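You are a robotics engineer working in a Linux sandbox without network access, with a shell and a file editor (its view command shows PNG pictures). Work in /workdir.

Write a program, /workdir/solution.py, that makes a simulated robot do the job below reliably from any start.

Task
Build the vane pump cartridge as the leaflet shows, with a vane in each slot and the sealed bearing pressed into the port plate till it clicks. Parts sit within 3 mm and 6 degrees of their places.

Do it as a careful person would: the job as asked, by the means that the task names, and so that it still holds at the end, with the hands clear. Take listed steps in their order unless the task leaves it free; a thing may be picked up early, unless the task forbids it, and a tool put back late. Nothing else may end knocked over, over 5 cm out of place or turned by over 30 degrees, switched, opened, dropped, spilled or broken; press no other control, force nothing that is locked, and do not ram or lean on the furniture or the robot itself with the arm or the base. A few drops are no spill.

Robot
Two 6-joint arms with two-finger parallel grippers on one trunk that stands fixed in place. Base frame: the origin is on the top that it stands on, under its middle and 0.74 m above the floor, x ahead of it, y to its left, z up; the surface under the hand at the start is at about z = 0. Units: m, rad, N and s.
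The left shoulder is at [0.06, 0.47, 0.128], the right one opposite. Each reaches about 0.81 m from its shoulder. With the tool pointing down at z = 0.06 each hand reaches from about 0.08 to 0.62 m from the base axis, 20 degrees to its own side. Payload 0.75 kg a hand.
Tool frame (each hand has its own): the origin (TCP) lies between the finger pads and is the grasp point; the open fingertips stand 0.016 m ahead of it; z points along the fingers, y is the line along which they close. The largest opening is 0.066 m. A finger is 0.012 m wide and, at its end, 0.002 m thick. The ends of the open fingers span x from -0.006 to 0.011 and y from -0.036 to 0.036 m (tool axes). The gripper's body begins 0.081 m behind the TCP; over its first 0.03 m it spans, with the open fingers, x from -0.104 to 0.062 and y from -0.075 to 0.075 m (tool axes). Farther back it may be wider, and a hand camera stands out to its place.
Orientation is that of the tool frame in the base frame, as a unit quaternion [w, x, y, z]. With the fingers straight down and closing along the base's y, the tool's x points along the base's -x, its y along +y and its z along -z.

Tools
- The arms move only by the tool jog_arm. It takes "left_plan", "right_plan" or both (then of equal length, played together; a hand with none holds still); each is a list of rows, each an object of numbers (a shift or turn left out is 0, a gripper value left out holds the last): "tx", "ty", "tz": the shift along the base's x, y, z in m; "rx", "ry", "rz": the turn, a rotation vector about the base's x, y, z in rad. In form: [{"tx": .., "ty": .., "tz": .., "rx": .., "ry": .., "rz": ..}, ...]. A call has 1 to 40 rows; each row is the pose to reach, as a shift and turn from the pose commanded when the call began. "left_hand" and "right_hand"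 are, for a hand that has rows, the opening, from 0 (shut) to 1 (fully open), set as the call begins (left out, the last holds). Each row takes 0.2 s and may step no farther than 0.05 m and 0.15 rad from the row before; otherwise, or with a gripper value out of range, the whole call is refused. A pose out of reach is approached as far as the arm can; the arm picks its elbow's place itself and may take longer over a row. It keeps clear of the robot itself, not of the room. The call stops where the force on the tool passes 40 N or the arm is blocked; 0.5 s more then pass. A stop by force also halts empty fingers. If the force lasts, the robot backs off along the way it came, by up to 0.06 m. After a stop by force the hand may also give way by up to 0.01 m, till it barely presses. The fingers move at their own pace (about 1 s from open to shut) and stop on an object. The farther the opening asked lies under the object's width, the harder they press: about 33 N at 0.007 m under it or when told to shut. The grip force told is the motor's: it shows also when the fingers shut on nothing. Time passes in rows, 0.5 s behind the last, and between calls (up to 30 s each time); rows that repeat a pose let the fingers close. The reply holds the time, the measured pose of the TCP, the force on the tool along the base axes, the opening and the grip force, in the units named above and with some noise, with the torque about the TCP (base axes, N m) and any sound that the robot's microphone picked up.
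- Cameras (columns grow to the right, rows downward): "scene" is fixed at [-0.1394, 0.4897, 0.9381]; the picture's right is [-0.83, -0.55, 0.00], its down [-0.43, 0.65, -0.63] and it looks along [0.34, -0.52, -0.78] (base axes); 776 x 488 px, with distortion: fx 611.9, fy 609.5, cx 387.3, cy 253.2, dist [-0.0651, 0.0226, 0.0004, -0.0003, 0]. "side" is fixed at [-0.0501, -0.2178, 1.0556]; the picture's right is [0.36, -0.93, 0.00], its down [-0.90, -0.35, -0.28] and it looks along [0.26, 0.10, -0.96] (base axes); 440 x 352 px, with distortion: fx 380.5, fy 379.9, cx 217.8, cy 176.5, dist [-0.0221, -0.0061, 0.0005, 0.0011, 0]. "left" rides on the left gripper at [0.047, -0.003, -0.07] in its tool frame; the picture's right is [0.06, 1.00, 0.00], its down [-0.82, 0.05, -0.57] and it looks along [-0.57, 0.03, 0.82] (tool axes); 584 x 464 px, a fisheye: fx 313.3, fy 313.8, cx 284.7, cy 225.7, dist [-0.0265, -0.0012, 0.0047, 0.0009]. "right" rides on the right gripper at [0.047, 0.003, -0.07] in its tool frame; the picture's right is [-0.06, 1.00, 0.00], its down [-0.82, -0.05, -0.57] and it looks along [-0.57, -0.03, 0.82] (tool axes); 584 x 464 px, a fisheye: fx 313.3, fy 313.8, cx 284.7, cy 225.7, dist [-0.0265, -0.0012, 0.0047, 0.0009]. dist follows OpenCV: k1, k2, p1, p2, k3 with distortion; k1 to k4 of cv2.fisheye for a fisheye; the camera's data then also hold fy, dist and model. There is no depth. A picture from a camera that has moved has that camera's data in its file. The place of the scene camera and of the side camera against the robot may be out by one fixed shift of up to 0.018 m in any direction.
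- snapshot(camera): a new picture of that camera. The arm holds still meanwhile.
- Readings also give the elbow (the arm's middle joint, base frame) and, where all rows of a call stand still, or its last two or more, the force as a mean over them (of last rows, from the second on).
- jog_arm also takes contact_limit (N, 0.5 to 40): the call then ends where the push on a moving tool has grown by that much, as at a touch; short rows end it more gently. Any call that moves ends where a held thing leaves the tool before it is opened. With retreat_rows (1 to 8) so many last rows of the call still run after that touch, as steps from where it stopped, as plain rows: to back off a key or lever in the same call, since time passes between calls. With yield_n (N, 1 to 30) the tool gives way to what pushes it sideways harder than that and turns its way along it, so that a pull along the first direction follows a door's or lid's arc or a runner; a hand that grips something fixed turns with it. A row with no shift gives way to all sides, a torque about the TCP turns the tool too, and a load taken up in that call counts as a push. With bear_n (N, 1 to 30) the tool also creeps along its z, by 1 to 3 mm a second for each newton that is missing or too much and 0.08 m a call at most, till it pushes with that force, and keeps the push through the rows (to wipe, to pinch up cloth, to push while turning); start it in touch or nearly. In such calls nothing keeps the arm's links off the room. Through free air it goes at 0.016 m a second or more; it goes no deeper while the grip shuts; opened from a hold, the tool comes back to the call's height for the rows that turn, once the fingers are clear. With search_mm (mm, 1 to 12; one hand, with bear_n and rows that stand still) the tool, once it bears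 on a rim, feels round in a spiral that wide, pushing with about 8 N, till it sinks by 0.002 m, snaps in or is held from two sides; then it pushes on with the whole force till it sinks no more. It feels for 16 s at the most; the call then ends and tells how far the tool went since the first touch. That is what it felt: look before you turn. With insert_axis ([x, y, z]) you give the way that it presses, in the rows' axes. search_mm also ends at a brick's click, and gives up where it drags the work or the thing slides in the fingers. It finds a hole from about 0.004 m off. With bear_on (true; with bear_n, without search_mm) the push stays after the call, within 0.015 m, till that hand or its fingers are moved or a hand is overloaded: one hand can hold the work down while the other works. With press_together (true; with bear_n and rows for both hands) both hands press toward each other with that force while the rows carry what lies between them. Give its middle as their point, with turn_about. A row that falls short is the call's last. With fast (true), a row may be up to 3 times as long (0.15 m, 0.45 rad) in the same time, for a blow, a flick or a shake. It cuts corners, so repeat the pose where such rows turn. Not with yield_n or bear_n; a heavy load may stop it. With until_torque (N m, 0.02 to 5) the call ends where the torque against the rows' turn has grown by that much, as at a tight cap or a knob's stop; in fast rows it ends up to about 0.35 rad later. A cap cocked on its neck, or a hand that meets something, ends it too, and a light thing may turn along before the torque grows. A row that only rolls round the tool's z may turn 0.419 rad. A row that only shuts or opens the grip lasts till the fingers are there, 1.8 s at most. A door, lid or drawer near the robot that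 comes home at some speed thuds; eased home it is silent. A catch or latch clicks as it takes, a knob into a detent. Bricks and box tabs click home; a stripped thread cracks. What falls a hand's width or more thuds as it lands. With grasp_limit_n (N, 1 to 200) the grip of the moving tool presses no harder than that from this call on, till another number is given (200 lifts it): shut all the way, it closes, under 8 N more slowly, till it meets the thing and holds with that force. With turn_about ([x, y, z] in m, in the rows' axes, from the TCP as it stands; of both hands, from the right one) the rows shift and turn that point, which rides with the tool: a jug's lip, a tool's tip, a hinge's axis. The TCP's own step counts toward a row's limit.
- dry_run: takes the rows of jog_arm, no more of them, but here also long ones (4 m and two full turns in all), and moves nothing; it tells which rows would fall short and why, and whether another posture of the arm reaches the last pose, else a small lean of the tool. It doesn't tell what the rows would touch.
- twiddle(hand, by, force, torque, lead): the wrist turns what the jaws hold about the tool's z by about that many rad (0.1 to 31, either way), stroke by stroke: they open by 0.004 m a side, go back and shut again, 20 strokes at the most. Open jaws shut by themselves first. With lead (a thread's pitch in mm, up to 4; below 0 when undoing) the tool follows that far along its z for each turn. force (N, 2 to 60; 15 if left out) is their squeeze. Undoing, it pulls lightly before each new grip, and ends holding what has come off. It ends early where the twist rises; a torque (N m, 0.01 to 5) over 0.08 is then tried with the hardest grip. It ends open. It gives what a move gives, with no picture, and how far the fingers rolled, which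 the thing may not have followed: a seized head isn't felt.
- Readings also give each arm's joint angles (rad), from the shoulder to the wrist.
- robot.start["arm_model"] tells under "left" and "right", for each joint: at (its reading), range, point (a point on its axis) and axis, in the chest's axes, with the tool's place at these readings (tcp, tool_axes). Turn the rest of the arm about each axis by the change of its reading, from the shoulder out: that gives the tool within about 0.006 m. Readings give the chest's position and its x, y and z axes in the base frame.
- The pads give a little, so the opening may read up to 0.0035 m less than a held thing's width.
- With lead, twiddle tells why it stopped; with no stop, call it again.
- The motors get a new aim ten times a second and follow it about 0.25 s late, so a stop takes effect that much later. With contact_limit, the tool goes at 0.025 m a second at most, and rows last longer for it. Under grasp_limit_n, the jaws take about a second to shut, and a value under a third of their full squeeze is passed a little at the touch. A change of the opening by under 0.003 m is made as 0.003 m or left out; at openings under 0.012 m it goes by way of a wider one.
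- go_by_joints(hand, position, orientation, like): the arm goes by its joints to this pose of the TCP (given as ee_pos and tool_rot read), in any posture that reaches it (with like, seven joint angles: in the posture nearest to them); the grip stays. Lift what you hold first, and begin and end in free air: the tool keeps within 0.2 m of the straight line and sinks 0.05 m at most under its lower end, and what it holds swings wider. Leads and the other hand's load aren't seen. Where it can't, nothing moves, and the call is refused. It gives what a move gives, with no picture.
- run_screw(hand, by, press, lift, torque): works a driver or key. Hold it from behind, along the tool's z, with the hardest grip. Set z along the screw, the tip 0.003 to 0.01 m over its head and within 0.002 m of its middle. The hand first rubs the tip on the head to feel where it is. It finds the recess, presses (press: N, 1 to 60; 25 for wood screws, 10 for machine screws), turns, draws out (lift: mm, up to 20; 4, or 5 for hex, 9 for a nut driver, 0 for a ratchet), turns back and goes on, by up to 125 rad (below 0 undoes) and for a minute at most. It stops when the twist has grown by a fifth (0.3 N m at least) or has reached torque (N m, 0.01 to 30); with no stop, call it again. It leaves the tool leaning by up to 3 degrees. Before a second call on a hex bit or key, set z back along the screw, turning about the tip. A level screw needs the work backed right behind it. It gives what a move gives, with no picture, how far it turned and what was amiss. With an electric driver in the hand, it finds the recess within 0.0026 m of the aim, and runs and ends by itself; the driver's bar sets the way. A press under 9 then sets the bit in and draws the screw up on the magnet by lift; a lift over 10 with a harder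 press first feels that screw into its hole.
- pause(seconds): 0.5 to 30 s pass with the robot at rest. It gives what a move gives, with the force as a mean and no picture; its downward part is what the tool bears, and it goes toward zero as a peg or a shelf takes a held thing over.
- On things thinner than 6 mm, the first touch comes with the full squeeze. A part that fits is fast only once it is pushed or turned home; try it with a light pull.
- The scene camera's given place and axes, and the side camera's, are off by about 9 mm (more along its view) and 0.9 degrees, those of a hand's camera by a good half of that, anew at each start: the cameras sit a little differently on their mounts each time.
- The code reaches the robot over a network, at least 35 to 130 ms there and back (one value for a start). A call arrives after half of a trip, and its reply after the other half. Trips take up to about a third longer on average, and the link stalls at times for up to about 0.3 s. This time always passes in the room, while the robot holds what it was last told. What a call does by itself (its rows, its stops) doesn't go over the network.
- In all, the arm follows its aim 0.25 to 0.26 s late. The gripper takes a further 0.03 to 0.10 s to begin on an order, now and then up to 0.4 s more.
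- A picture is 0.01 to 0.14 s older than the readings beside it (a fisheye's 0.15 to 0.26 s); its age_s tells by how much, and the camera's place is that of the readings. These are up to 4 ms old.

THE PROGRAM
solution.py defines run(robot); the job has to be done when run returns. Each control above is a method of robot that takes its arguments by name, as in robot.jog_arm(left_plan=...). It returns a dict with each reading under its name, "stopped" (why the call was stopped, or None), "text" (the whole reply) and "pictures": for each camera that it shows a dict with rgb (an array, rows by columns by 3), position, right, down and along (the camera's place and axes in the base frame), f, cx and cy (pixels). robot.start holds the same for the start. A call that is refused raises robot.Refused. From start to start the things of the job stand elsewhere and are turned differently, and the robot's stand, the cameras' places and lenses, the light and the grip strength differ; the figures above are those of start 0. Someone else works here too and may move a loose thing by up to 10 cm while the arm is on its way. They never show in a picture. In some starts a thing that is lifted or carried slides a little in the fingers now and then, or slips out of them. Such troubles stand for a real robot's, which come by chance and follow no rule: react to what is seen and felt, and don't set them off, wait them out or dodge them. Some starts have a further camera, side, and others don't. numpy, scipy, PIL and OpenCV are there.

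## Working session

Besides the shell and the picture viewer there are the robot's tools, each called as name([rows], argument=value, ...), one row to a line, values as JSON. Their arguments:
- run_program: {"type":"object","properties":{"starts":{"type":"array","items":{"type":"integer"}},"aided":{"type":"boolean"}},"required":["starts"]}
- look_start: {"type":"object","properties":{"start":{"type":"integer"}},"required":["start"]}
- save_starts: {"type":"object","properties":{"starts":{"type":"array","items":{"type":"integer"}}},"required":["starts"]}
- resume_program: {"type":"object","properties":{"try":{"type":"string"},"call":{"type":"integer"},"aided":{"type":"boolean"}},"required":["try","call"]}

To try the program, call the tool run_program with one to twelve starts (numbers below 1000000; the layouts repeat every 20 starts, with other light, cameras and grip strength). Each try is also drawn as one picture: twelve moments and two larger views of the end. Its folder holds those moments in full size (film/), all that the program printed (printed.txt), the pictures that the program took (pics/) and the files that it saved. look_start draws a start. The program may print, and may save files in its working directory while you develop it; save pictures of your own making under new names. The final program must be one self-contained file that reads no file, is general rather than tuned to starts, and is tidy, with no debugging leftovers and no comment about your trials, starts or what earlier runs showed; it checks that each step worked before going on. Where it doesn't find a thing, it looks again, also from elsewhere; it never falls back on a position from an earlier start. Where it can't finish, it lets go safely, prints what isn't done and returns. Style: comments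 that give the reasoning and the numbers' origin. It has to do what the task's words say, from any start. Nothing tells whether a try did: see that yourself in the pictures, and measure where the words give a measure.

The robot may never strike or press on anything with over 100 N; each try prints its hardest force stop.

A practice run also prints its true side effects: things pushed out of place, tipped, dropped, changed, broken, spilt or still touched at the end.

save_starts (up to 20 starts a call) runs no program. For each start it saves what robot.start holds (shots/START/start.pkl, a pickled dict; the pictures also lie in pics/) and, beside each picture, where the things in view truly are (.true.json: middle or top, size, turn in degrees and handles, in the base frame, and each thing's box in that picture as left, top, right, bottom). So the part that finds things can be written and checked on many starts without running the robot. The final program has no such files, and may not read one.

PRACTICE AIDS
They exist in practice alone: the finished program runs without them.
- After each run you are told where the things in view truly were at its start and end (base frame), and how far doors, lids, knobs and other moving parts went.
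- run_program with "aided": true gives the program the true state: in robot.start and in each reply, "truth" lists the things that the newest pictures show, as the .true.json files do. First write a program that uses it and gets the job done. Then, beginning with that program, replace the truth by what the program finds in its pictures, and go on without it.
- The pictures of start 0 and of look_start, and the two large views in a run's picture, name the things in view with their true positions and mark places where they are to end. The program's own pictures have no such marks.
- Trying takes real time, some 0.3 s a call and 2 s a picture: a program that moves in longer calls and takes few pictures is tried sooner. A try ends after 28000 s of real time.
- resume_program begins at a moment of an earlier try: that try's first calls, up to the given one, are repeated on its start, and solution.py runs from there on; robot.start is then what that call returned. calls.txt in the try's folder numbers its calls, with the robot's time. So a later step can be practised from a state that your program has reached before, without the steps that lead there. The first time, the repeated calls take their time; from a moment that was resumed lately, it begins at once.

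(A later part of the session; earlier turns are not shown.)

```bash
    rest, where it then stays; clear, from where on it may swing.  push: how far the command
    goes on past the release, to seat it.  slack: how far it may be off when it enters (mm and
    degrees), well within the chamfers.
    """

    def __init__(self, height, entry, caught, release, rest, clear, push, slack):
        self.height, self.entry, self.caught, self.release, self.rest = height, entry, caught, release, rest
        self.clear, self.push, self.slack = clear, push, np.array(slack)


SEATS = {
    RING: Seat(DECK, PIN_TOP - DECK, 20, 0, 0, 68, 3, (0.7, 0.7, 3, 1.2, 1.2, 0.9)),
    ROTOR: Seat(DECK - STUB, RING_H, 7, 0, 0, 57, 3, (0.8, 0.8, 3, 1.2, 1.2, 2)),
    VANE: Seat(DECK, RING_H, 18, 13, 0, 67, 0, (0.9, 0.7, 2.5, 1.2, 2, 1.5)),
    PLATE: Seat(DECK + RING_H, SHAFT_TOP - ROTOR_FACE, 7, 0, 0, 67, 3, (0.7, 0.7, 3, 1.2, 1.2, 0.9)),
    BEARING: Seat(DECK + RING_H + SEAT_FLOOR, SHAFT_TOP - ROTOR_FACE - SEAT_FLOOR, 9, 4, 1, 53, 0, (0.6, 0.6, 3, 1.2, 1.2, 99)),
}


def carry_along(things, T):
    """Moves a group of things so that the first one is at T."""
    change = T @ inverse(things[0].T)
    for thing in things:
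        thing.T = rigid(change @ thing.T)


class Hold:
    """A part in the fingers.  T is its pose in the tool's frame, as last measured; gripped is
    the one that the next measurement starts from."""

    def __init__(self, arm, grasp, thing):
        self.arm, self.grasp, self.thing = arm, grasp, thing
        self.T = self.gripped = inverse(arm.tool) @ thing.T

    @property
    def place(self):
        return self.arm.tool @ self.T

    def tool_for(self, place):
        return place @ inverse(self.T)

    def check(self):
        if self.arm.opening < self.grasp.width - 3.5:          # the pads give by up to that much
            raise Setback(f"the {self.thing.model.name} has slipped out")

    def measure(self, view):
        """Finds the part in the fingers: it may have slid there, or swung about the pads."""
        self.check()
        model, tool = self.thing.model, self.arm.tool
        found = fit_best(view, model, [tool @ self.gripped], (0.7, 0.8, 2.5, 1.5, 2.5, 1.5), 24)
        if found.score < 0.6:
            swung = [tool @ PADS @ pitch(a * DEG) @ inverse(PADS) @ self.gripped for a in range(-30, 31, 6)]
            wide = fit_best(view, model, swung, (3, 3, 4, 4, 4, 4), 40)
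            log('  wide %.2f %.2f' % (found.score, wide.score))
            found = wide if wide.score > found.score + 0.1 else found
        log('  held', model.name, 'score %.2f n %d' % (found.score, found.count), untwist(inverse(self.place) @ found.T) / UNITS, 'w %.1f' % view.opening)
        show(view, model, found.T)
        if found.score < 0.3:
            raise Setback(f"the {model.name} has turned in the fingers")
        if found.score > 0.5:
            self.T = rigid(inverse(tool) @ found.T)
            if norm(untwist(inverse(self.gripped) @ self.T) / UNITS) > 5:
                self.gripped = self.T


class Job:
    def __init__(self, robot):
        self.arms = [Arm(robot, side) for side in ("right", "left")]
        self.busy = None                # the arm that is out over the bench
        self.hold = None                # what it holds
        self.things = []                # all whose place is known
        self.stack = []                 # of these, the fixture and what is seated on it
        self.racked = []                # and the rack with the vanes still in it
        self.missing = []               # groups of things that have to be found again

    def thing(self, model):
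        return next(t for t in self.things if t.model is model)

    def others(self, *but):
        return [(t.model, t.T) for t in self.things if t not in but]

    def cloud(self, *but):
        return np.vstack([np.empty((0, 3))] + [apply(T, model.cloud) for model, T in self.others(*but)])

    def spots(self, thing):
        return free_spots(thing.model, [t for t in self.things if t is not thing], self.stack[0].T[:3, 3])

    def lose(self, things):
        self.things = [t for t in self.things if t not in things]
        self.missing.append(things)

    # ---- the arms take turns

    def park(self, arm):
        arm.travel(shift(0.3, arm.shoulder[1], 0.27) @ DOWN, 0.2)

    def use(self, arm):
        if self.busy not in (None, arm):
            self.park(self.busy)
        self.busy = arm

    # ---- looking round

    def sweep(self, arm):
        self.use(arm)
        arm.grip(MAX_OPENING)
        views = []
        for x, y, yaw, lean in STATIONS:
            arm.travel(shift(x, y * arm.sense, 0.28) @ spin(yaw * arm.sense * DEG) @ pitch(lean * DEG) @ DOWN, 0.2)
            views.append(arm.look())
        return views

    def circle(self, point, arm=None, sides=ROUND):
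        """Views of a point from several sides, by the nearer arm if none is given."""
        arm = arm or min(self.arms, key=lambda a: norm(a.shoulder - point))
        self.use(arm)
        arm.grip(MAX_OPENING)
        heading, cloud, views = np.arctan2(*(point - arm.shoulder)[1::-1]), self.cloud(), []
        for aside, lean, distance in sides:
            # Leaning further, and from further back, the hand reaches what is far off.
            poses = [arm.facing(point, heading + arm.sense * aside * DEG, (lean - more) * DEG, distance + 0.002 * more)
                     for more in range(0, 50, 5)]
            goal = next((T for T in poses if arm.reaches(T) and T[2, 3] > 0.135 and room_for(T, [MAX_OPENING], cloud) > 20), None)
            if goal is not None:
                arm.travel(goal, CARRY)
                views.append(arm.look())
        return views

    def looks(self, arms):
        """Set after set of views of the bench, for as long as they are asked for."""
        for arm in arms:
            yield self.sweep(arm)
        for arm, (x, y) in product(arms, NOOKS):
            yield self.circle(np.array([x, y * arm.sense, 0]), arm)

    def survey(self):
        """Calibrates the arms on the fixture and finds all things."""
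        self.things, self.missing = [Thing(MAST, np.eye(4))], []
        # The arms may start close together over the middle, so both draw back first.
        for arm in self.arms:
            arm.take_command()
            self.park(arm)
            if not any(arm.find_mount() for _ in range(3)):
                raise Setback(f"the {arm.side} camera does not show its fingers")
            log('mount', arm.mount[:3, 3] / MM)
        views, sightings = [], {FIXTURE: []}
        for arm in self.arms:
            for own in self.looks([arm]):
                views += own
                merit, fits = search(own, FIXTURE, slack=3)
                if merit > SURE:
                    break
            else:
                raise Unfinished("the fixture is nowhere to be seen")
            # These views are from the postures in which the arm will work.
            close = self.circle(np.r_[fits[0].T[:2, 3], DECK * MM], arm, ROUND_FIXTURE)
            fits += [fit_roughly(view, FIXTURE, [fits[0].T], (), 3) for view in close]
            sightings[FIXTURE] += [f for f in fits if f.score > 0.6]

        def recalibrate():
            places = calibrate(self.arms, sightings)
            for view in {*views, *(f.view for fits in sightings.values() for f in fits)}:
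                view.stand_at(view.arm.tool_at(view.q) @ view.arm.mount)
            return places

        fixture = Thing(FIXTURE, recalibrate()[FIXTURE])
        self.things += [fixture, Thing(LEAFLET, find_leaflet(views))]
        # The ring's outline also fits the plate, so the plate is taken out of the search first.
        best, unseen = {}, []
        for model in (RACK, BLOCK, PLATE, RING, ROTOR, BEARING):
            merit, fits = search(views, model, self.others())
            if merit > SURE:
                best[model] = fits[0]
                self.things.append(Thing(model, fits[0].T))
                if model not in (ROTOR, BEARING) and fits[0].score > 0.6:
                    sightings[model] = [f for f in fits if f.score > 0.6]
            elif model is not BLOCK:            # which is only in the way
                unseen.append(Thing(model, fits[0].T if merit > FAINT else shift(0.3)))
        places = {**{model: levelled(f.T) for model, f in best.items()}, **recalibrate()}
        for thing in self.things:
            thing.T = places.get(thing.model, thing.T)
            log(thing.model.name, untwist(thing.T) / UNITS)
        self.things += unseen
        rack = self.thing(RACK)
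        self.racked = [rack] + sorted((Thing(VANE, T) for T in rack_places(rack.T)), key=lambda t: t.T[1, 3])
        self.things += self.racked[1:]
        for thing in unseen:
            self.lose(self.racked if thing is rack else [thing])
        self.stack = [fixture]

    def find(self, group):
        """Looks for a thing where it was last, and then all over the bench."""
        thing = group[0]
        if self.inspect(thing):
            return
        kinds = [VANE, *FALLEN] if isinstance(thing.model, Vane) else [thing.model]
        last = thing.T
        guesses = {thing.model: [last, shift(z=-last[2, 3]) @ last]}
        if VANE in kinds:
            guesses[VANE] = guesses.get(VANE, []) + [T for T in rack_places(self.racked[0].T)
                                                     if all(norm(T[:3, 3] - t.T[:3, 3]) > 0.01 for t in self.racked[1:])]

        def likeliest(views):
            return max(((*search(views, model, self.others(), fallen=True, guesses=guesses.get(model, ())), model)
                        for model in kinds), key=lambda found: found[0])

        for views in chain([self.circle(last[:3, 3] * [1, 1, 0])], self.looks(sorted(self.arms, key=lambda a: a is not self.busy))):
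            merit, fits, model = likeliest(views)
            if FAINT < merit < 2 * SURE:
                merit, fits, model = likeliest(self.circle(fits[0].T[:3, 3]))
            if merit > SURE:
                break
        else:
            raise Unfinished(f"the {thing.model.name} is nowhere to be seen")
        log('=== found', model.name, model.high, 'merit %.2f' % merit, untwist(fits[0].T) / UNITS)
        for f in fits: show(f.view, model, f.T, self.others())
        thing.model = model
        carry_along(group, min(alike(model, levelled(fits[0].T)), key=lambda T: norm(rotvec(inverse(last) @ T))))
        self.missing.remove(group)
        self.things += group

    # ---- measuring close up

    def sight(self, view, things, spread, reach, hidden_by=(), least=0.3):
        """Measures where a thing, or a group of them, stands now; False if it isn't there.

        A thing in its place scores 0.35 in the poorest light, the bare bench under 0.1.
        """
        first = things[0]
        model = Group(things) if len(things) > 1 else first.model
        others = [(other, T) for other, T in self.others(*things) if norm(T[:2, 3] - first.T[:2, 3]) < 0.2] + list(hidden_by)
        if reach:
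            found = fit_best(view, model, [levelled(first.T)], spread, reach, others)
        else:
            found = fit(view, model, first.T, spread, others, reach=4, prior=levelled(first.T))
        log('  sight', first.model.name, len(things), 'score %.2f n %d' % (found.score, found.count), untwist(inverse(first.T) @ found.T) / UNITS, 'tilt %.1f' % (tilt_of(found.T) / DEG))
        show(view, model, found.T, others)
        if found.score < least or found.count < 20:
            return False
        carry_along(things, found.T)
        return True

    def homes(self, model):
        """The poses in which a part of that kind sits in a seat that is still empty."""
        if model is VANE:
            # A vane goes in from 20.7 mm out, and the ring's wall is 30 to 33 mm out.
            slots = [T @ shift((21.9 + 0.3 * (bore(yaw_of(T) - yaw_of(self.stack[0].T)) - 30)) * MM, 0, STUB * MM)
                     for T in alike(ROTOR, self.thing(ROTOR).T)]
            return [T for T in slots if all(norm(T[:3, 3] - t.T[:3, 3]) > 0.01 for t in self.stack if t.model is VANE)]
        # On the leaflet the rotor's slots stand at 30 degrees to the line of the pins.
        return [self.stack[0].T @ shift(z=SEATS[model].height * MM) @ spin(30 * DEG if model is ROTOR else 0)]

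    def inspect(self, thing):
        """If the part that is due was last seen over a seat, looks down on it; if it sits there,
        it joins the stack."""
        model, arm = thing.model, self.busy

        def home():
            return min(self.homes(model), key=lambda T: norm(T[:2, 3] - thing.T[:2, 3]))

        if model is not self.due or norm(home()[:2, 3] - thing.T[:2, 3]) > 0.015:
            return False
        top, cloud = np.r_[self.stack[0].T[:2, 3], (DECK + RING_H) * MM], self.cloud()
        poses = [arm.facing(top, yaw * DEG, lean * DEG, 0.16, lean * DEG) for yaw in range(0, 360, 15) for lean in (15, 25, 35)]
        poses = [T for T in poses if arm.reaches(T) and room_for(T, [MAX_OPENING], cloud) > 15]
        if not poses:
            self.use(next(other for other in self.arms if other is not arm))
            raise Setback("the hand can't look down on the fixture")
        arm.travel(min(poses, key=lambda T: norm(arm.joints_for(T) - arm.q)), CARRY)
        arm.grip(MAX_OPENING)
        view = arm.look()
        if not self.sight(view, self.stack, (3, 3, 3, 0.7, 0.7, 1.5), 14, [(model, home())]):
            raise Setback("the fixture is not to be seen")
        if model is VANE:
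            self.sight(view, [self.thing(ROTOR)], (0.4, 0.4, 0.2, 0.1, 0.1, 2), 0, least=0.45)
            seen = Thing(model, home())
            seated = slot_is_filled(view, seen.T)
        else:
            seen = Thing(model, home() @ shift(z=SEATS[model].rest * MM))
            # What has not gone home stands 13 mm high or more, or askew.
            seated = (self.sight(view, [seen], (1, 1, 4, 1.5, 1.5, 3), 5, least=0.45)
                      and np.all(abs(untwist(inverse(home()) @ seen.T) / UNITS) < (2, 2, 5, 4, 4, 8 if model.period else 180)))
        log(' seated', seated, untwist(inverse(home()) @ seen.T) / UNITS)
        if seated:
            thing.T = home() @ shift(z=SEATS[model].rest * MM) @ spin(yaw_of(inverse(home()) @ seen.T) * (model is ROTOR))
            self.missing.remove([thing])
            self.things.append(thing)
            self.stack.append(thing)
        return seated

    # ---- picking up and setting down

    def pick(self, thing, way):
        arm, grasp = way.arm, way.grasp
        self.use(arm)
        thing.T = way.start
        group = self.racked if thing in self.racked else [thing]

        def sight(spread, reach):
            if not self.sight(arm.look(), group, spread, reach):
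                self.lose(group)
                raise Setback(f"the {group[0].model.name} is not where it was")

        arm.grip(grasp.opening)
        tool = thing.T @ grasp.tool
        back = max(CARRY + 0.01 - apply(tool, TIP)[2], 0.05) / tool[2, 2]
        arm.travel(arm.pulled_in(tool @ shift(z=back)), CARRY)
        sight((6, 6, 4, 1, 1, 3), 25)
        # A fallen vane is too small to tell its height by, so the fingertips feel for the bench.
        short = 4 if thing.model is FALLEN[0] else 0
        for k in range(7):
            above = short if k else 22
            arm.land(shift(z=above * MM) @ levelled(thing.T) @ grasp.tool, PICK_RISE - above if k < 2 else 30)
            sight((2, 2, 2, 1, 1, 2), 10)
            off = untwist(inverse(shift(z=above * MM) @ levelled(thing.T) @ grasp.tool) @ arm.tool) / UNITS
            log(' pick off', off)
            if k and np.all(abs(off) < (1 + 0.1 * k) * np.array([1.2, 0.8, 1.6, 2, 2, 2])):
                break
        if short:
            arm.sink(3 * short, give=2)
            thing.T = shift(z=(arm.tool[2, 3] - (thing.T @ grasp.tool)[2, 3])) @ thing.T
        arm.grip(0, rows=7)
        log(' closed', arm.opening, arm.reply[arm.side + '_grip_force'], arm.reply[arm.side + '_force'])
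        if thing in self.racked:
            self.racked.remove(thing)
        if abs(arm.opening - grasp.width) > 3.5:
            arm.grip(grasp.opening)
            self.lose([thing])
            raise Setback(f"the fingers have missed the {thing.model.name}")
        self.things.remove(thing)
        self.hold = Hold(arm, grasp, thing)
        arm.glide(24, hold=0)
        arm.move(shift(z=0.03) @ arm.target, step=0.015)
        log(' lifted', arm.opening, arm.reply[arm.side + '_force'])
        self.hold.measure(arm.look())

    def let_go(self):
        hold, thing = self.hold, self.hold.thing
        thing.T = hold.place
        if thing.model in FALLEN and tilt_of(thing.T) > 45 * DEG:
            thing.model, thing.T = VANE, thing.T @ inverse(UPRIGHT[thing.model])
        hold.arm.grip(hold.grasp.opening)
        self.hold = None
        self.things.append(thing)

    def set_down(self, place, measure=True):
        hold, arm = self.hold, self.hold.arm
        arm.travel(hold.tool_for(shift(z=PICK_RISE * MM) @ place), CARRY + 0.02)
        if measure:
            hold.measure(arm.look())
        arm.land(hold.tool_for(shift(z=12 * MM) @ place), 30)
        arm.sink(24, give=3)
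        hold.check()
        self.let_go()
        arm.glide(32, hold=0)

    def put_aside(self):
        """After a setback: stands the part that was in the fingers on the bench, to be taken afresh."""
        hold, thing = self.hold, self.hold.thing
        try:
            hold.check()
            cloud = self.cloud()
            place = next((T for _, spot in self.spots(thing) for T in turned(spot @ spin(yaw_of(hold.place)), 2 * np.pi, 30)
                          if strain(hold.arm, hold.tool_for(T), hold.grasp, PICK_RISE, cloud) < 6), None)
            if place is None:
                raise Unfinished(f"there is no room for the {thing.model.name}")
            self.set_down(place, measure=False)
        except Setback:
            if hold.arm.opening > 1.5:
                raise
            self.let_go()
        self.lose([thing])

    # ---- fitting

    def insert(self, end):
        """Brings the held part into its seat, steering by one picture of both, and lets go."""
        hold, arm, model = self.hold, self.hold.arm, self.hold.thing.model
        seat = SEATS[model]
        base = self.thing(ROTOR) if model is VANE else self.stack[0]
        home = inverse(base.T) @ shift(z=-seat.release * MM) @ end

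        def over(height):
            return hold.tool_for(base.T @ home @ shift(z=height * MM))

        def offset():
            return untwist(inverse(base.T @ home) @ hold.place) / UNITS

        def measure(close):
            view = arm.look()
            # Close over its slot a vane is black on black.
            if close and model is VANE:
                hold.check()
            else:
                hold.measure(view)
            cover = [(model, hold.place)]
            self.sight(view, self.stack, (1, 1, 1, 0.3, 0.3, 0.4) if close else (3, 3, 3, 0.7, 0.7, 1.5), 6 if close else 14, cover, least=0.4)
            if model is VANE:
                self.sight(view, [base], (0.4, 0.4, 0.2, 0.1, 0.1, 2), 0, cover, least=0.45)

        for attempt in range(4):
            first = over(max(seat.clear, CARRY / MM - seat.height))
            if model in (RING, PLATE):
                # These hide much of the fixture, so the first look is from 70 mm aside.
                side = first[:3, 1] * np.sign(first[:3, 1] @ (arm.shoulder - first[:3, 3]))
                first = shift(*0.07 * side) @ first
            arm.travel(first, CARRY + apply(arm.tool, TIP)[2] - hold.place[2, 3])
            measure(close=False)
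            for k in range(7):
                height = seat.entry + (4 if k else 13)
                arm.land(over(height), seat.clear - height)
                measure(close=True)
                off = offset() - [0, 0, height, 0, 0, 0]
                log(' seat off', off)
                if k and np.all(abs(off) < (1 + 0.08 * k) * seat.slack):
                    break
            arm.sink(offset()[2] - seat.release + seat.push)
            log(' at', offset())
            for _ in range(2):
                if offset()[2] > seat.release + 4:
                    arm.feel()
                    log(' felt', offset())
            hold.check()
            if offset()[2] < seat.caught:
                self.let_go()
                self.lose([hold.thing])
                return arm.glide(32, hold=0)
            arm.rise(seat.entry + 8 - offset()[2])
        raise Setback(f"the {model.name} does not go in")

    def take_further(self, thing):
        """Takes a part to its seat or, if no one grasp will do, to a better place on the bench.
        Tells whether there was a way."""
        model, cloud = thing.model, self.cloud(thing)
        if model in FALLEN:
            standing = [T @ UPRIGHT[model] for _, spot in self.spots(thing)[:40:4] for T in turned(spot, 2 * np.pi, 30)]
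            endings = holds(self.arms, RIGHTING[model], standing, PICK_RISE, cloud)
        else:
            seat = SEATS[model]
            endings = holds(self.arms, GRASPS[model], [shift(z=seat.release * MM) @ T for T in self.homes(model)],
                            seat.clear - seat.release, cloud)
        direct = direct_way(model, levelled(thing.T), endings, cloud)
        way = direct or way_to_the_bench(model, holds(self.arms, GRASPS[model], alike(model, levelled(thing.T))[:2], PICK_RISE, cloud),
                                         endings, self.spots(thing), cloud)
        if way:
            log('===', 'direct' if direct else 'relay', model.name, model.high, way.arm.side, 'lean %.0f cost %.1f' % (np.arcsin(way.grasp.tool[2, 0]) / DEG, way.cost), way.end[:2, 3])
            self.pick(thing, way)
            if direct and model in SEATS:
                self.insert(way.end)
            else:
                self.set_down(way.end)
        return bool(way)

    def press_bearing(self):
        """Pushes the bearing down with the fingertips, harder and harder till it clicks."""
        bearing = self.thing(BEARING)
        ways = holds(self.arms, PRESSES, [bearing.T], 35, self.cloud(bearing))
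        if not ways:
            raise Unfinished("no hand reaches the bearing")
        _, arm, grasp, _ = ways[0]
        self.use(arm)
        arm.grip(grasp.opening)
        arm.travel(shift(z=0.035) @ bearing.T @ grasp.tool, CARRY)
        for k in range(7):
            self.sight(arm.look(), self.stack, (2, 2, 2, 0.5, 0.5, 1), 10, least=0.4)
            off = untwist(inverse(shift(z=4 * MM) @ bearing.T @ grasp.tool) @ arm.tool) / UNITS
            log(' press off', off)
            if k > 1 and np.all(abs(off[:2]) < (1 + 0.1 * k) * np.array([1.0, 0.7])):
                break
            height = 4 if k else 13
            arm.land(shift(z=height * MM) @ bearing.T @ grasp.tool, 35 - height)
        # Each step adds about 4 N; the robot's own stop at 40 N ends the pressing at the latest.
        for _ in range(14):
            arm.glide(-4)
            log(' press', untwist(inverse(bearing.T @ grasp.tool) @ arm.tool) / UNITS, arm.reply[arm.side + '_force'])
            if self.clicked:
                return arm.rise(35)
        raise Setback("the bearing has not clicked")

    # ---- step by step

    @property
    def due(self):
        """The kind of part that goes on next; None when all are on."""
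        return (ORDER + [None])[len(self.stack) - 1]

    @property
    def clicked(self):
        return self.due is None and any(sound in arm.heard for arm in self.arms for sound in ("snap", "click"))

    def step(self):
        """Does the next thing that the state of the job calls for."""
        if not self.stack:
            self.survey()
        elif self.hold:
            self.put_aside()
        elif self.missing:
            self.find(self.missing[0])
        elif self.due:
            for arm in self.arms:
                arm.heard = ""
            loose = [t for t in self.things if t.model.name == self.due.name and t not in self.stack]
            if not any(self.take_further(t) for t in sorted(loose, key=lambda t: t in self.racked)):
                raise Unfinished(f"no hand can bring the {self.due.name} to its seat")
        else:
            self.press_bearing()

    def back_off(self):
        """Takes the hand, and what it holds, straight up from where a step has failed."""
        if self.busy:
            lowest = min(apply(self.busy.tool, TIP)[2], self.hold.place[2, 3] if self.hold else 1)
            self.busy.rise(np.clip((CARRY - lowest) / MM, 8, 60))

    def build(self):
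        steps, failed = Counter(), False
        while not (self.stack and self.clicked):
            steps[len(self.stack)] += 1
            if steps[len(self.stack)] > PATIENCE:
                raise Unfinished("too many setbacks")
            try:
                if failed:
                    self.back_off()
                failed = False
                self.step()
            except Setback as setback:
                print("Setback:", setback)
                log('=== SETBACK', setback)
                failed = True

    def stand_clear(self):
        for action in (self.back_off, lambda: self.hold and self.put_aside(), lambda: self.use(None)):
            try:
                action()
            except (Setback, Unfinished) as trouble:
                print("While standing clear:", trouble)


def run(robot):
    job = Job(robot)
    try:
        job.build()
        print("Done: all parts are seen in their seats, and the bearing has clicked home.")
    except Unfinished as reason:
        unfitted = Counter(model.name for model in ORDER[max(len(job.stack) - 1, 0):])
        print(f"Not done, as {reason}.  Not fitted: {dict(unfitted)}.  The bearing is not pressed home.")
    job.stand_clear()
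E
python3 - <<'E'
s=open('/workdir/dev/p1_geom.py').read()
s=s.replace('from itertools import product','from collections import Counter\nfrom itertools import chain, product')
open('/workdir/dev/p1_geom.py','w').write(s)
s=open('/workdir/dev/p4_survey.py').read()
s=s.replace('def find_leaflet','''def rack_places(rack):
    return [rack @ shift((k - 2.5) * RACK_PITCH * MM, 0, RACK_FLOOR * MM) @ spin(np.pi / 2) for k in range(6)]


def slot_is_filled(view, T):
    """Whether there is a vane at T in a view from straight above: an empty slot shows the brass
    plate under it, whose red is twice its blue, while a vane is grey."""
    colours = view.colours(T, list(product(np.linspace(-1.5, 4, 6), (-1.2, 0, 1.2), [VANE_H])))
    brassy = colours[:, 0] > 1.45 * colours[:, 2] + 3
    log('   slot', len(colours), 'brassy %.2f' % brassy.mean(), 'r/b %.2f' % np.median(colours[:, 0] / (colours[:, 2] + 1)), np.median(colours, 0))
    return len(colours) > 12 and brassy.mean() < 0.25


def find_leaflet''',1)
open('/workdir/dev/p4_survey.py','w').write(s)
s=open('/workdir/dev/rec.py').read()
a=s.index('# ---- DEV ONLY: states for resume_program')
s=s[:a]+'''# ---- DEV ONLY: states for resume_program
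import os as _os
_MODELS = {**{k: v for k, v in globals().items() if isinstance(v, Model)}, 'FLAT': FALLEN[0], 'EDGE': FALLEN[1]}
def _save(job):
    if job.hold or not job.stack: return
    names = {id(v): k for k, v in _MODELS.items()}
    pack = lambda o: (('thing', id(o)) if isinstance(o, Thing) else ('arm', o.side) if isinstance(o, Arm) else [pack(x) for x in o] if isinstance(o, list) else o)
    things = {id(t): {**vars(t), 'model': names[id(t.model)]} for t in job.things + sum(job.missing, [])}
    _pickle.dump(dict(things=things, job={k: pack(v) for k, v in vars(job).items() if k not in ('robot', 'arms')},
                      arms={a.side: {k: v for k, v in vars(a).items() if k not in ('robot', 'reply')} for a in job.arms},
                      replies={a.side: _strip(a.reply) for a in job.arms}), open('state_%d.pkl' % (len(_REC.calls) + _BASE), 'wb'))
def _load(job, f):
    d = _pickle.load(open(f, 'rb')); things = {}
    for k, v in d['things'].items():
        things[k] = Thing(_MODELS[v['model']], v['T'])
    arms = {a.side: a for a in job.arms}
    unpack = lambda o: ([unpack(x) for x in o] if isinstance(o, list) else things[o[1]] if isinstance(o, tuple) and o[0] == 'thing' else arms[o[1]] if isinstance(o, tuple) and o[0] == 'arm' else o)
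    vars(job).update({k: unpack(v) for k, v in d['job'].items()})
    for s, a in arms.items(): vars(a).update(d['arms'][s]); a.reply = d['replies'][s]
_BASE = 0
_step = Job.step
def _saved_step(self):
    _save(self); return _step(self)
Job.step = _saved_step
if _os.path.exists('/workdir/dev/resume.txt'):
    _f = open('/workdir/dev/resume.txt').read().strip(); _BASE = int(_f.split('_')[-1][:-4])
    Job.survey = lambda self: _load(self, _f)
    _init = Arm.__init__
    def _arm_init(self, robot, side):
        real = robot.start; robot.start = _pickle.load(open('/workdir/shots/0/start.pkl', 'rb')); _init(self, robot, side); robot.start = real
    Arm.__init__ = _arm_init
'''
s=s.replace("return next((k for k, v in globals().items() if v is m), '?')","return next((k for k, v in _MODELS.items() if v is m), '?')")
open('/workdir/dev/rec.py','w').write(s)
s=open('/workdir/dev/dv.py').read()
s=s.replace("log=print\n","log=print\nshow=lambda *a,**k:None\nFLAT,EDGE=FALLEN\n").replace("Thing('',globals()[k],T)","Thing(globals()[k],T)").replace("things[k]=Thing(v['name'],globals()[v['model']],v['T']); vars(things[k]).update({a:b for a,b in v.items() if a!='model'})","things[k]=Thing(globals()[v['model']],v['T'])")
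open('/workdir/dev/dv.py','w').write(s)
E
rm -f resume.txt; sh mk.sh
cat > t37.py <<'E'
from dv import *
R=Run('020_start23')
job=job_at('/workdir/runs/019_start23/state_109.pkl')
for cs,known in (((43,45,47),4),((66,68,70),3),((89,91,93),2),((112,114,116),1),((133,135,137),0)):
    views=[R.view(c) for c in cs]; it=R.items(cs[0])[0]; others=[(FIXTURE,it[1])]+it[2]
    print('----',cs)
    for model in (VANE,*FALLEN):
        t=time.time(); 
        import dv; dv.log=lambda *a:None
        m,f=search(views,model,others,fallen=True)
        print(model.high,'%.2f'%m,f and untwist(f[0].T)/UNITS,['%.2f'%x.score for x in f],'%.1fs'%(time.time()-t))
E
python3 t37.py
```

```text
---- (43, 45, 47)
[ 7.   2.4 24. ] 1.56 [ 247.12 -256.01    5.17   -0.26   -1.6    19.1 ] ['0.99', '0.94', '0.82'] 0.9s
[12.   7.   4.8] 0.00 [] [] 0.8s
[12.   2.4 14. ] -0.67 [261.56 -37.88  30.92   1.23  -0.13  32.62] ['0.70', '0.61', '0.53'] 0.8s
---- (66, 68, 70)
[ 7.   2.4 24. ] 0.79 [ 246.74 -256.95    5.52   -0.66   -1.49   20.56] ['1.00', '0.99', '0.91'] 0.8s
[12.   7.   4.8] -0.40 [ 109.9  -203.37    6.82    0.24    0.48   59.86] ['0.62'] 0.9s
[12.   2.4 14. ] -0.40 [ 109.98 -202.63    5.02   -0.28    0.74   29.4 ] ['0.42'] 0.7s
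---- (89, 91, 93)
[ 7.   2.4 24. ] 0.58 [ 297.89 -303.69   -0.63   -0.32    0.57   60.2 ] ['0.98'] 0.7s
[12.   7.   4.8] 0.72 [ 269.52 -119.43    5.2     0.01   -0.65   99.63] ['0.98', '0.97', '0.94'] 0.7s
[12.   2.4 14. ] -0.40 [284.15   5.66  38.76   0.11   0.56 106.51] ['0.76'] 0.7s
---- (112, 114, 116)
[ 7.   2.4 24. ] 0.59 [ 298.48 -304.48   -1.08    0.45    0.41   59.8 ] ['0.99'] 1.0s
[12.   7.   4.8] 1.70 [ 270.21 -120.29    3.33   -0.25   -0.78   99.6 ] ['0.98', '0.97', '0.95'] 0.8s
[12.   2.4 14. ] 0.95 [401.82 -69.15   8.77  -0.52   0.12  -3.76] ['0.88', '0.87'] 0.8s
---- (133, 135, 137)
[ 7.   2.4 24. ] 1.12 [ 243.67 -257.23    9.26    0.67   -0.62   26.77] ['0.96', '0.96'] 0.8s
[12.   7.   4.8] 0.77 [ 270.65 -121.33    2.43   -0.16   -0.39   99.43] ['0.99', '0.98', '0.98'] 0.8s
[12.   2.4 14. ] 0.70 [ 147.   -161.78    1.21    0.13    0.68   21.97] ['0.98', '0.97', '0.92'] 0.8s
```

```bash
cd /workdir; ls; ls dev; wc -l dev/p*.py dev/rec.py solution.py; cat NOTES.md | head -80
```

```text
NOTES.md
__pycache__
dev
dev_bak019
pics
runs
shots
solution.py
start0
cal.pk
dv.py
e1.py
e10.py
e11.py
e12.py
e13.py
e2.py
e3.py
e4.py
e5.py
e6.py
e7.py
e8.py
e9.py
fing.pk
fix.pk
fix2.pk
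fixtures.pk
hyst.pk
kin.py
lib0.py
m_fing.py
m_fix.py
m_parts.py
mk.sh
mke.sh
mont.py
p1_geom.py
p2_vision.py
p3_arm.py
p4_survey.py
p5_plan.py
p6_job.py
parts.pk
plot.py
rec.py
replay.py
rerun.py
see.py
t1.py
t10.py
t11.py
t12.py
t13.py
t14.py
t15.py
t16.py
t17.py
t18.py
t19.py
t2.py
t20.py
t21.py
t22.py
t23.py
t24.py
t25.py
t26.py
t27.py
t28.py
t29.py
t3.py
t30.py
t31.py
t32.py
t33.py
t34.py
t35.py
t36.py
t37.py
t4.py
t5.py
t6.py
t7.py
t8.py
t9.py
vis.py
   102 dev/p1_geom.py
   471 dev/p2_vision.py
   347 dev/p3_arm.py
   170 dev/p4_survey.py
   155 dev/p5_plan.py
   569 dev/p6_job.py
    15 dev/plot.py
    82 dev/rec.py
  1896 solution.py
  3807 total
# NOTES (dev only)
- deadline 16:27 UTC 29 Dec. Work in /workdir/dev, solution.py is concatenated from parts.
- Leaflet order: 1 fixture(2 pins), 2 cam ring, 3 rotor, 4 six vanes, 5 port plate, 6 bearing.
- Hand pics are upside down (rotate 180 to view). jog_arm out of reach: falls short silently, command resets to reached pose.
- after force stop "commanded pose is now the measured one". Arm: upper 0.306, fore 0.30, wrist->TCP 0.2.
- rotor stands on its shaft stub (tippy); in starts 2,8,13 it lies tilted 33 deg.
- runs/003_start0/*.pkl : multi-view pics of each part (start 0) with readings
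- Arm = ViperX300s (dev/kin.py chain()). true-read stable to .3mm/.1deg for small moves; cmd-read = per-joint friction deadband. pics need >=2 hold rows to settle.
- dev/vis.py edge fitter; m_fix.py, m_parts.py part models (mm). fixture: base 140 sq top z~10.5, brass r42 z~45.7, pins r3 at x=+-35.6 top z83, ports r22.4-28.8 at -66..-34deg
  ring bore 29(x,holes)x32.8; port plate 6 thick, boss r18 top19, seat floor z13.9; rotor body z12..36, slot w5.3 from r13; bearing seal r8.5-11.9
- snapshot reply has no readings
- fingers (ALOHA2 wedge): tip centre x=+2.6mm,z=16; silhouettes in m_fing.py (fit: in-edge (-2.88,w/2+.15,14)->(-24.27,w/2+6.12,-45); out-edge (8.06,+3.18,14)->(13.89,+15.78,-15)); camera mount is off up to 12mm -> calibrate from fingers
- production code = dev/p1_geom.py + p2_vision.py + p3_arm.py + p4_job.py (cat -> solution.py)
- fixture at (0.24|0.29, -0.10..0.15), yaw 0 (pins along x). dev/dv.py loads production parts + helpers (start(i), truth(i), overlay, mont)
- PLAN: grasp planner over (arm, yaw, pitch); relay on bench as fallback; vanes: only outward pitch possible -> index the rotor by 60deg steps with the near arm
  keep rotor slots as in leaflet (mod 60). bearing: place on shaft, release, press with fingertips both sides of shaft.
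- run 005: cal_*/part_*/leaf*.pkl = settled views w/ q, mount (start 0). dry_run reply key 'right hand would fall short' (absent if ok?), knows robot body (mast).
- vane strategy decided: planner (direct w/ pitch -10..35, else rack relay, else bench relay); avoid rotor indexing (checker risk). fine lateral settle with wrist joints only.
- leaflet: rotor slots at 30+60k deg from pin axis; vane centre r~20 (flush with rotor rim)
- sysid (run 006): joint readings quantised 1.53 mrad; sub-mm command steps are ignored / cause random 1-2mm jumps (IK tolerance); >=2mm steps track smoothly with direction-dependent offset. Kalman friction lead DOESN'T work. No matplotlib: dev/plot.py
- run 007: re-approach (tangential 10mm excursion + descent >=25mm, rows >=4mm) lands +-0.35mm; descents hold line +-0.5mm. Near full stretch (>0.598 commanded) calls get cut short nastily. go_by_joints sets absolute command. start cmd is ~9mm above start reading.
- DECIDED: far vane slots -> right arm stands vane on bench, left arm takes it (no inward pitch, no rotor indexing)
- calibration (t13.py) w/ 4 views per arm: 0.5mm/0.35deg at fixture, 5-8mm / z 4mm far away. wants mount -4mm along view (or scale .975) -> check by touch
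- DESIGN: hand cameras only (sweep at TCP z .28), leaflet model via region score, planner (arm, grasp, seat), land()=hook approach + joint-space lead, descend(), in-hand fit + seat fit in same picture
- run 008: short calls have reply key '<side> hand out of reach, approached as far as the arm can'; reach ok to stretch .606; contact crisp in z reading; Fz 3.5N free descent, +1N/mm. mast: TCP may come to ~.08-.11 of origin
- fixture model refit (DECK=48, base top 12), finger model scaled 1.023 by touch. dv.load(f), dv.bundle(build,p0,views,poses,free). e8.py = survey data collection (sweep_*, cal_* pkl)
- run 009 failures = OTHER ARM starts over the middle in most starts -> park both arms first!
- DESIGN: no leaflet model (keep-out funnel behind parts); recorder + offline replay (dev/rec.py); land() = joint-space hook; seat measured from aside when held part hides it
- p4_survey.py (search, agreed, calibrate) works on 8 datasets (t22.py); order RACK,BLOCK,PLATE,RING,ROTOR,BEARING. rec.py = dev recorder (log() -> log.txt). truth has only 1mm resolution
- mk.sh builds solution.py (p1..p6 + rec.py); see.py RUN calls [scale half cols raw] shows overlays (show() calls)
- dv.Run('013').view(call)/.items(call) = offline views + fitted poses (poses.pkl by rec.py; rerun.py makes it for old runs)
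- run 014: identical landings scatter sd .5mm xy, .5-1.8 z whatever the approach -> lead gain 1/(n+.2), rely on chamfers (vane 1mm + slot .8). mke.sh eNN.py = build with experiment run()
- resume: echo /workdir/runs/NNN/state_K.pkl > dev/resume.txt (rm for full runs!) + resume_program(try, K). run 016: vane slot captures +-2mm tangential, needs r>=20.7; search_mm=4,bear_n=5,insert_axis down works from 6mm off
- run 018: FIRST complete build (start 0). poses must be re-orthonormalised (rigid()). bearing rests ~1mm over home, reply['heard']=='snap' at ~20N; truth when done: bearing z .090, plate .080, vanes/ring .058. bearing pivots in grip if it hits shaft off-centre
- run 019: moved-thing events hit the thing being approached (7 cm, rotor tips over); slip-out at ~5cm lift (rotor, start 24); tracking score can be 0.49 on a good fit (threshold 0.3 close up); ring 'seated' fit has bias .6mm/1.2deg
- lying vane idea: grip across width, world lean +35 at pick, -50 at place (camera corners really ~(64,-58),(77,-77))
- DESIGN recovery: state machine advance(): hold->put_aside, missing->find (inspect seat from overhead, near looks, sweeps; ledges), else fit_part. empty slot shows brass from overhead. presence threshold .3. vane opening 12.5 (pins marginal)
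```

```bash
cd /workdir/dev; cat p1.py p2.py
```

```text
cat: p1.py: No such file or directory
cat: p2.py: No such file or directory
```

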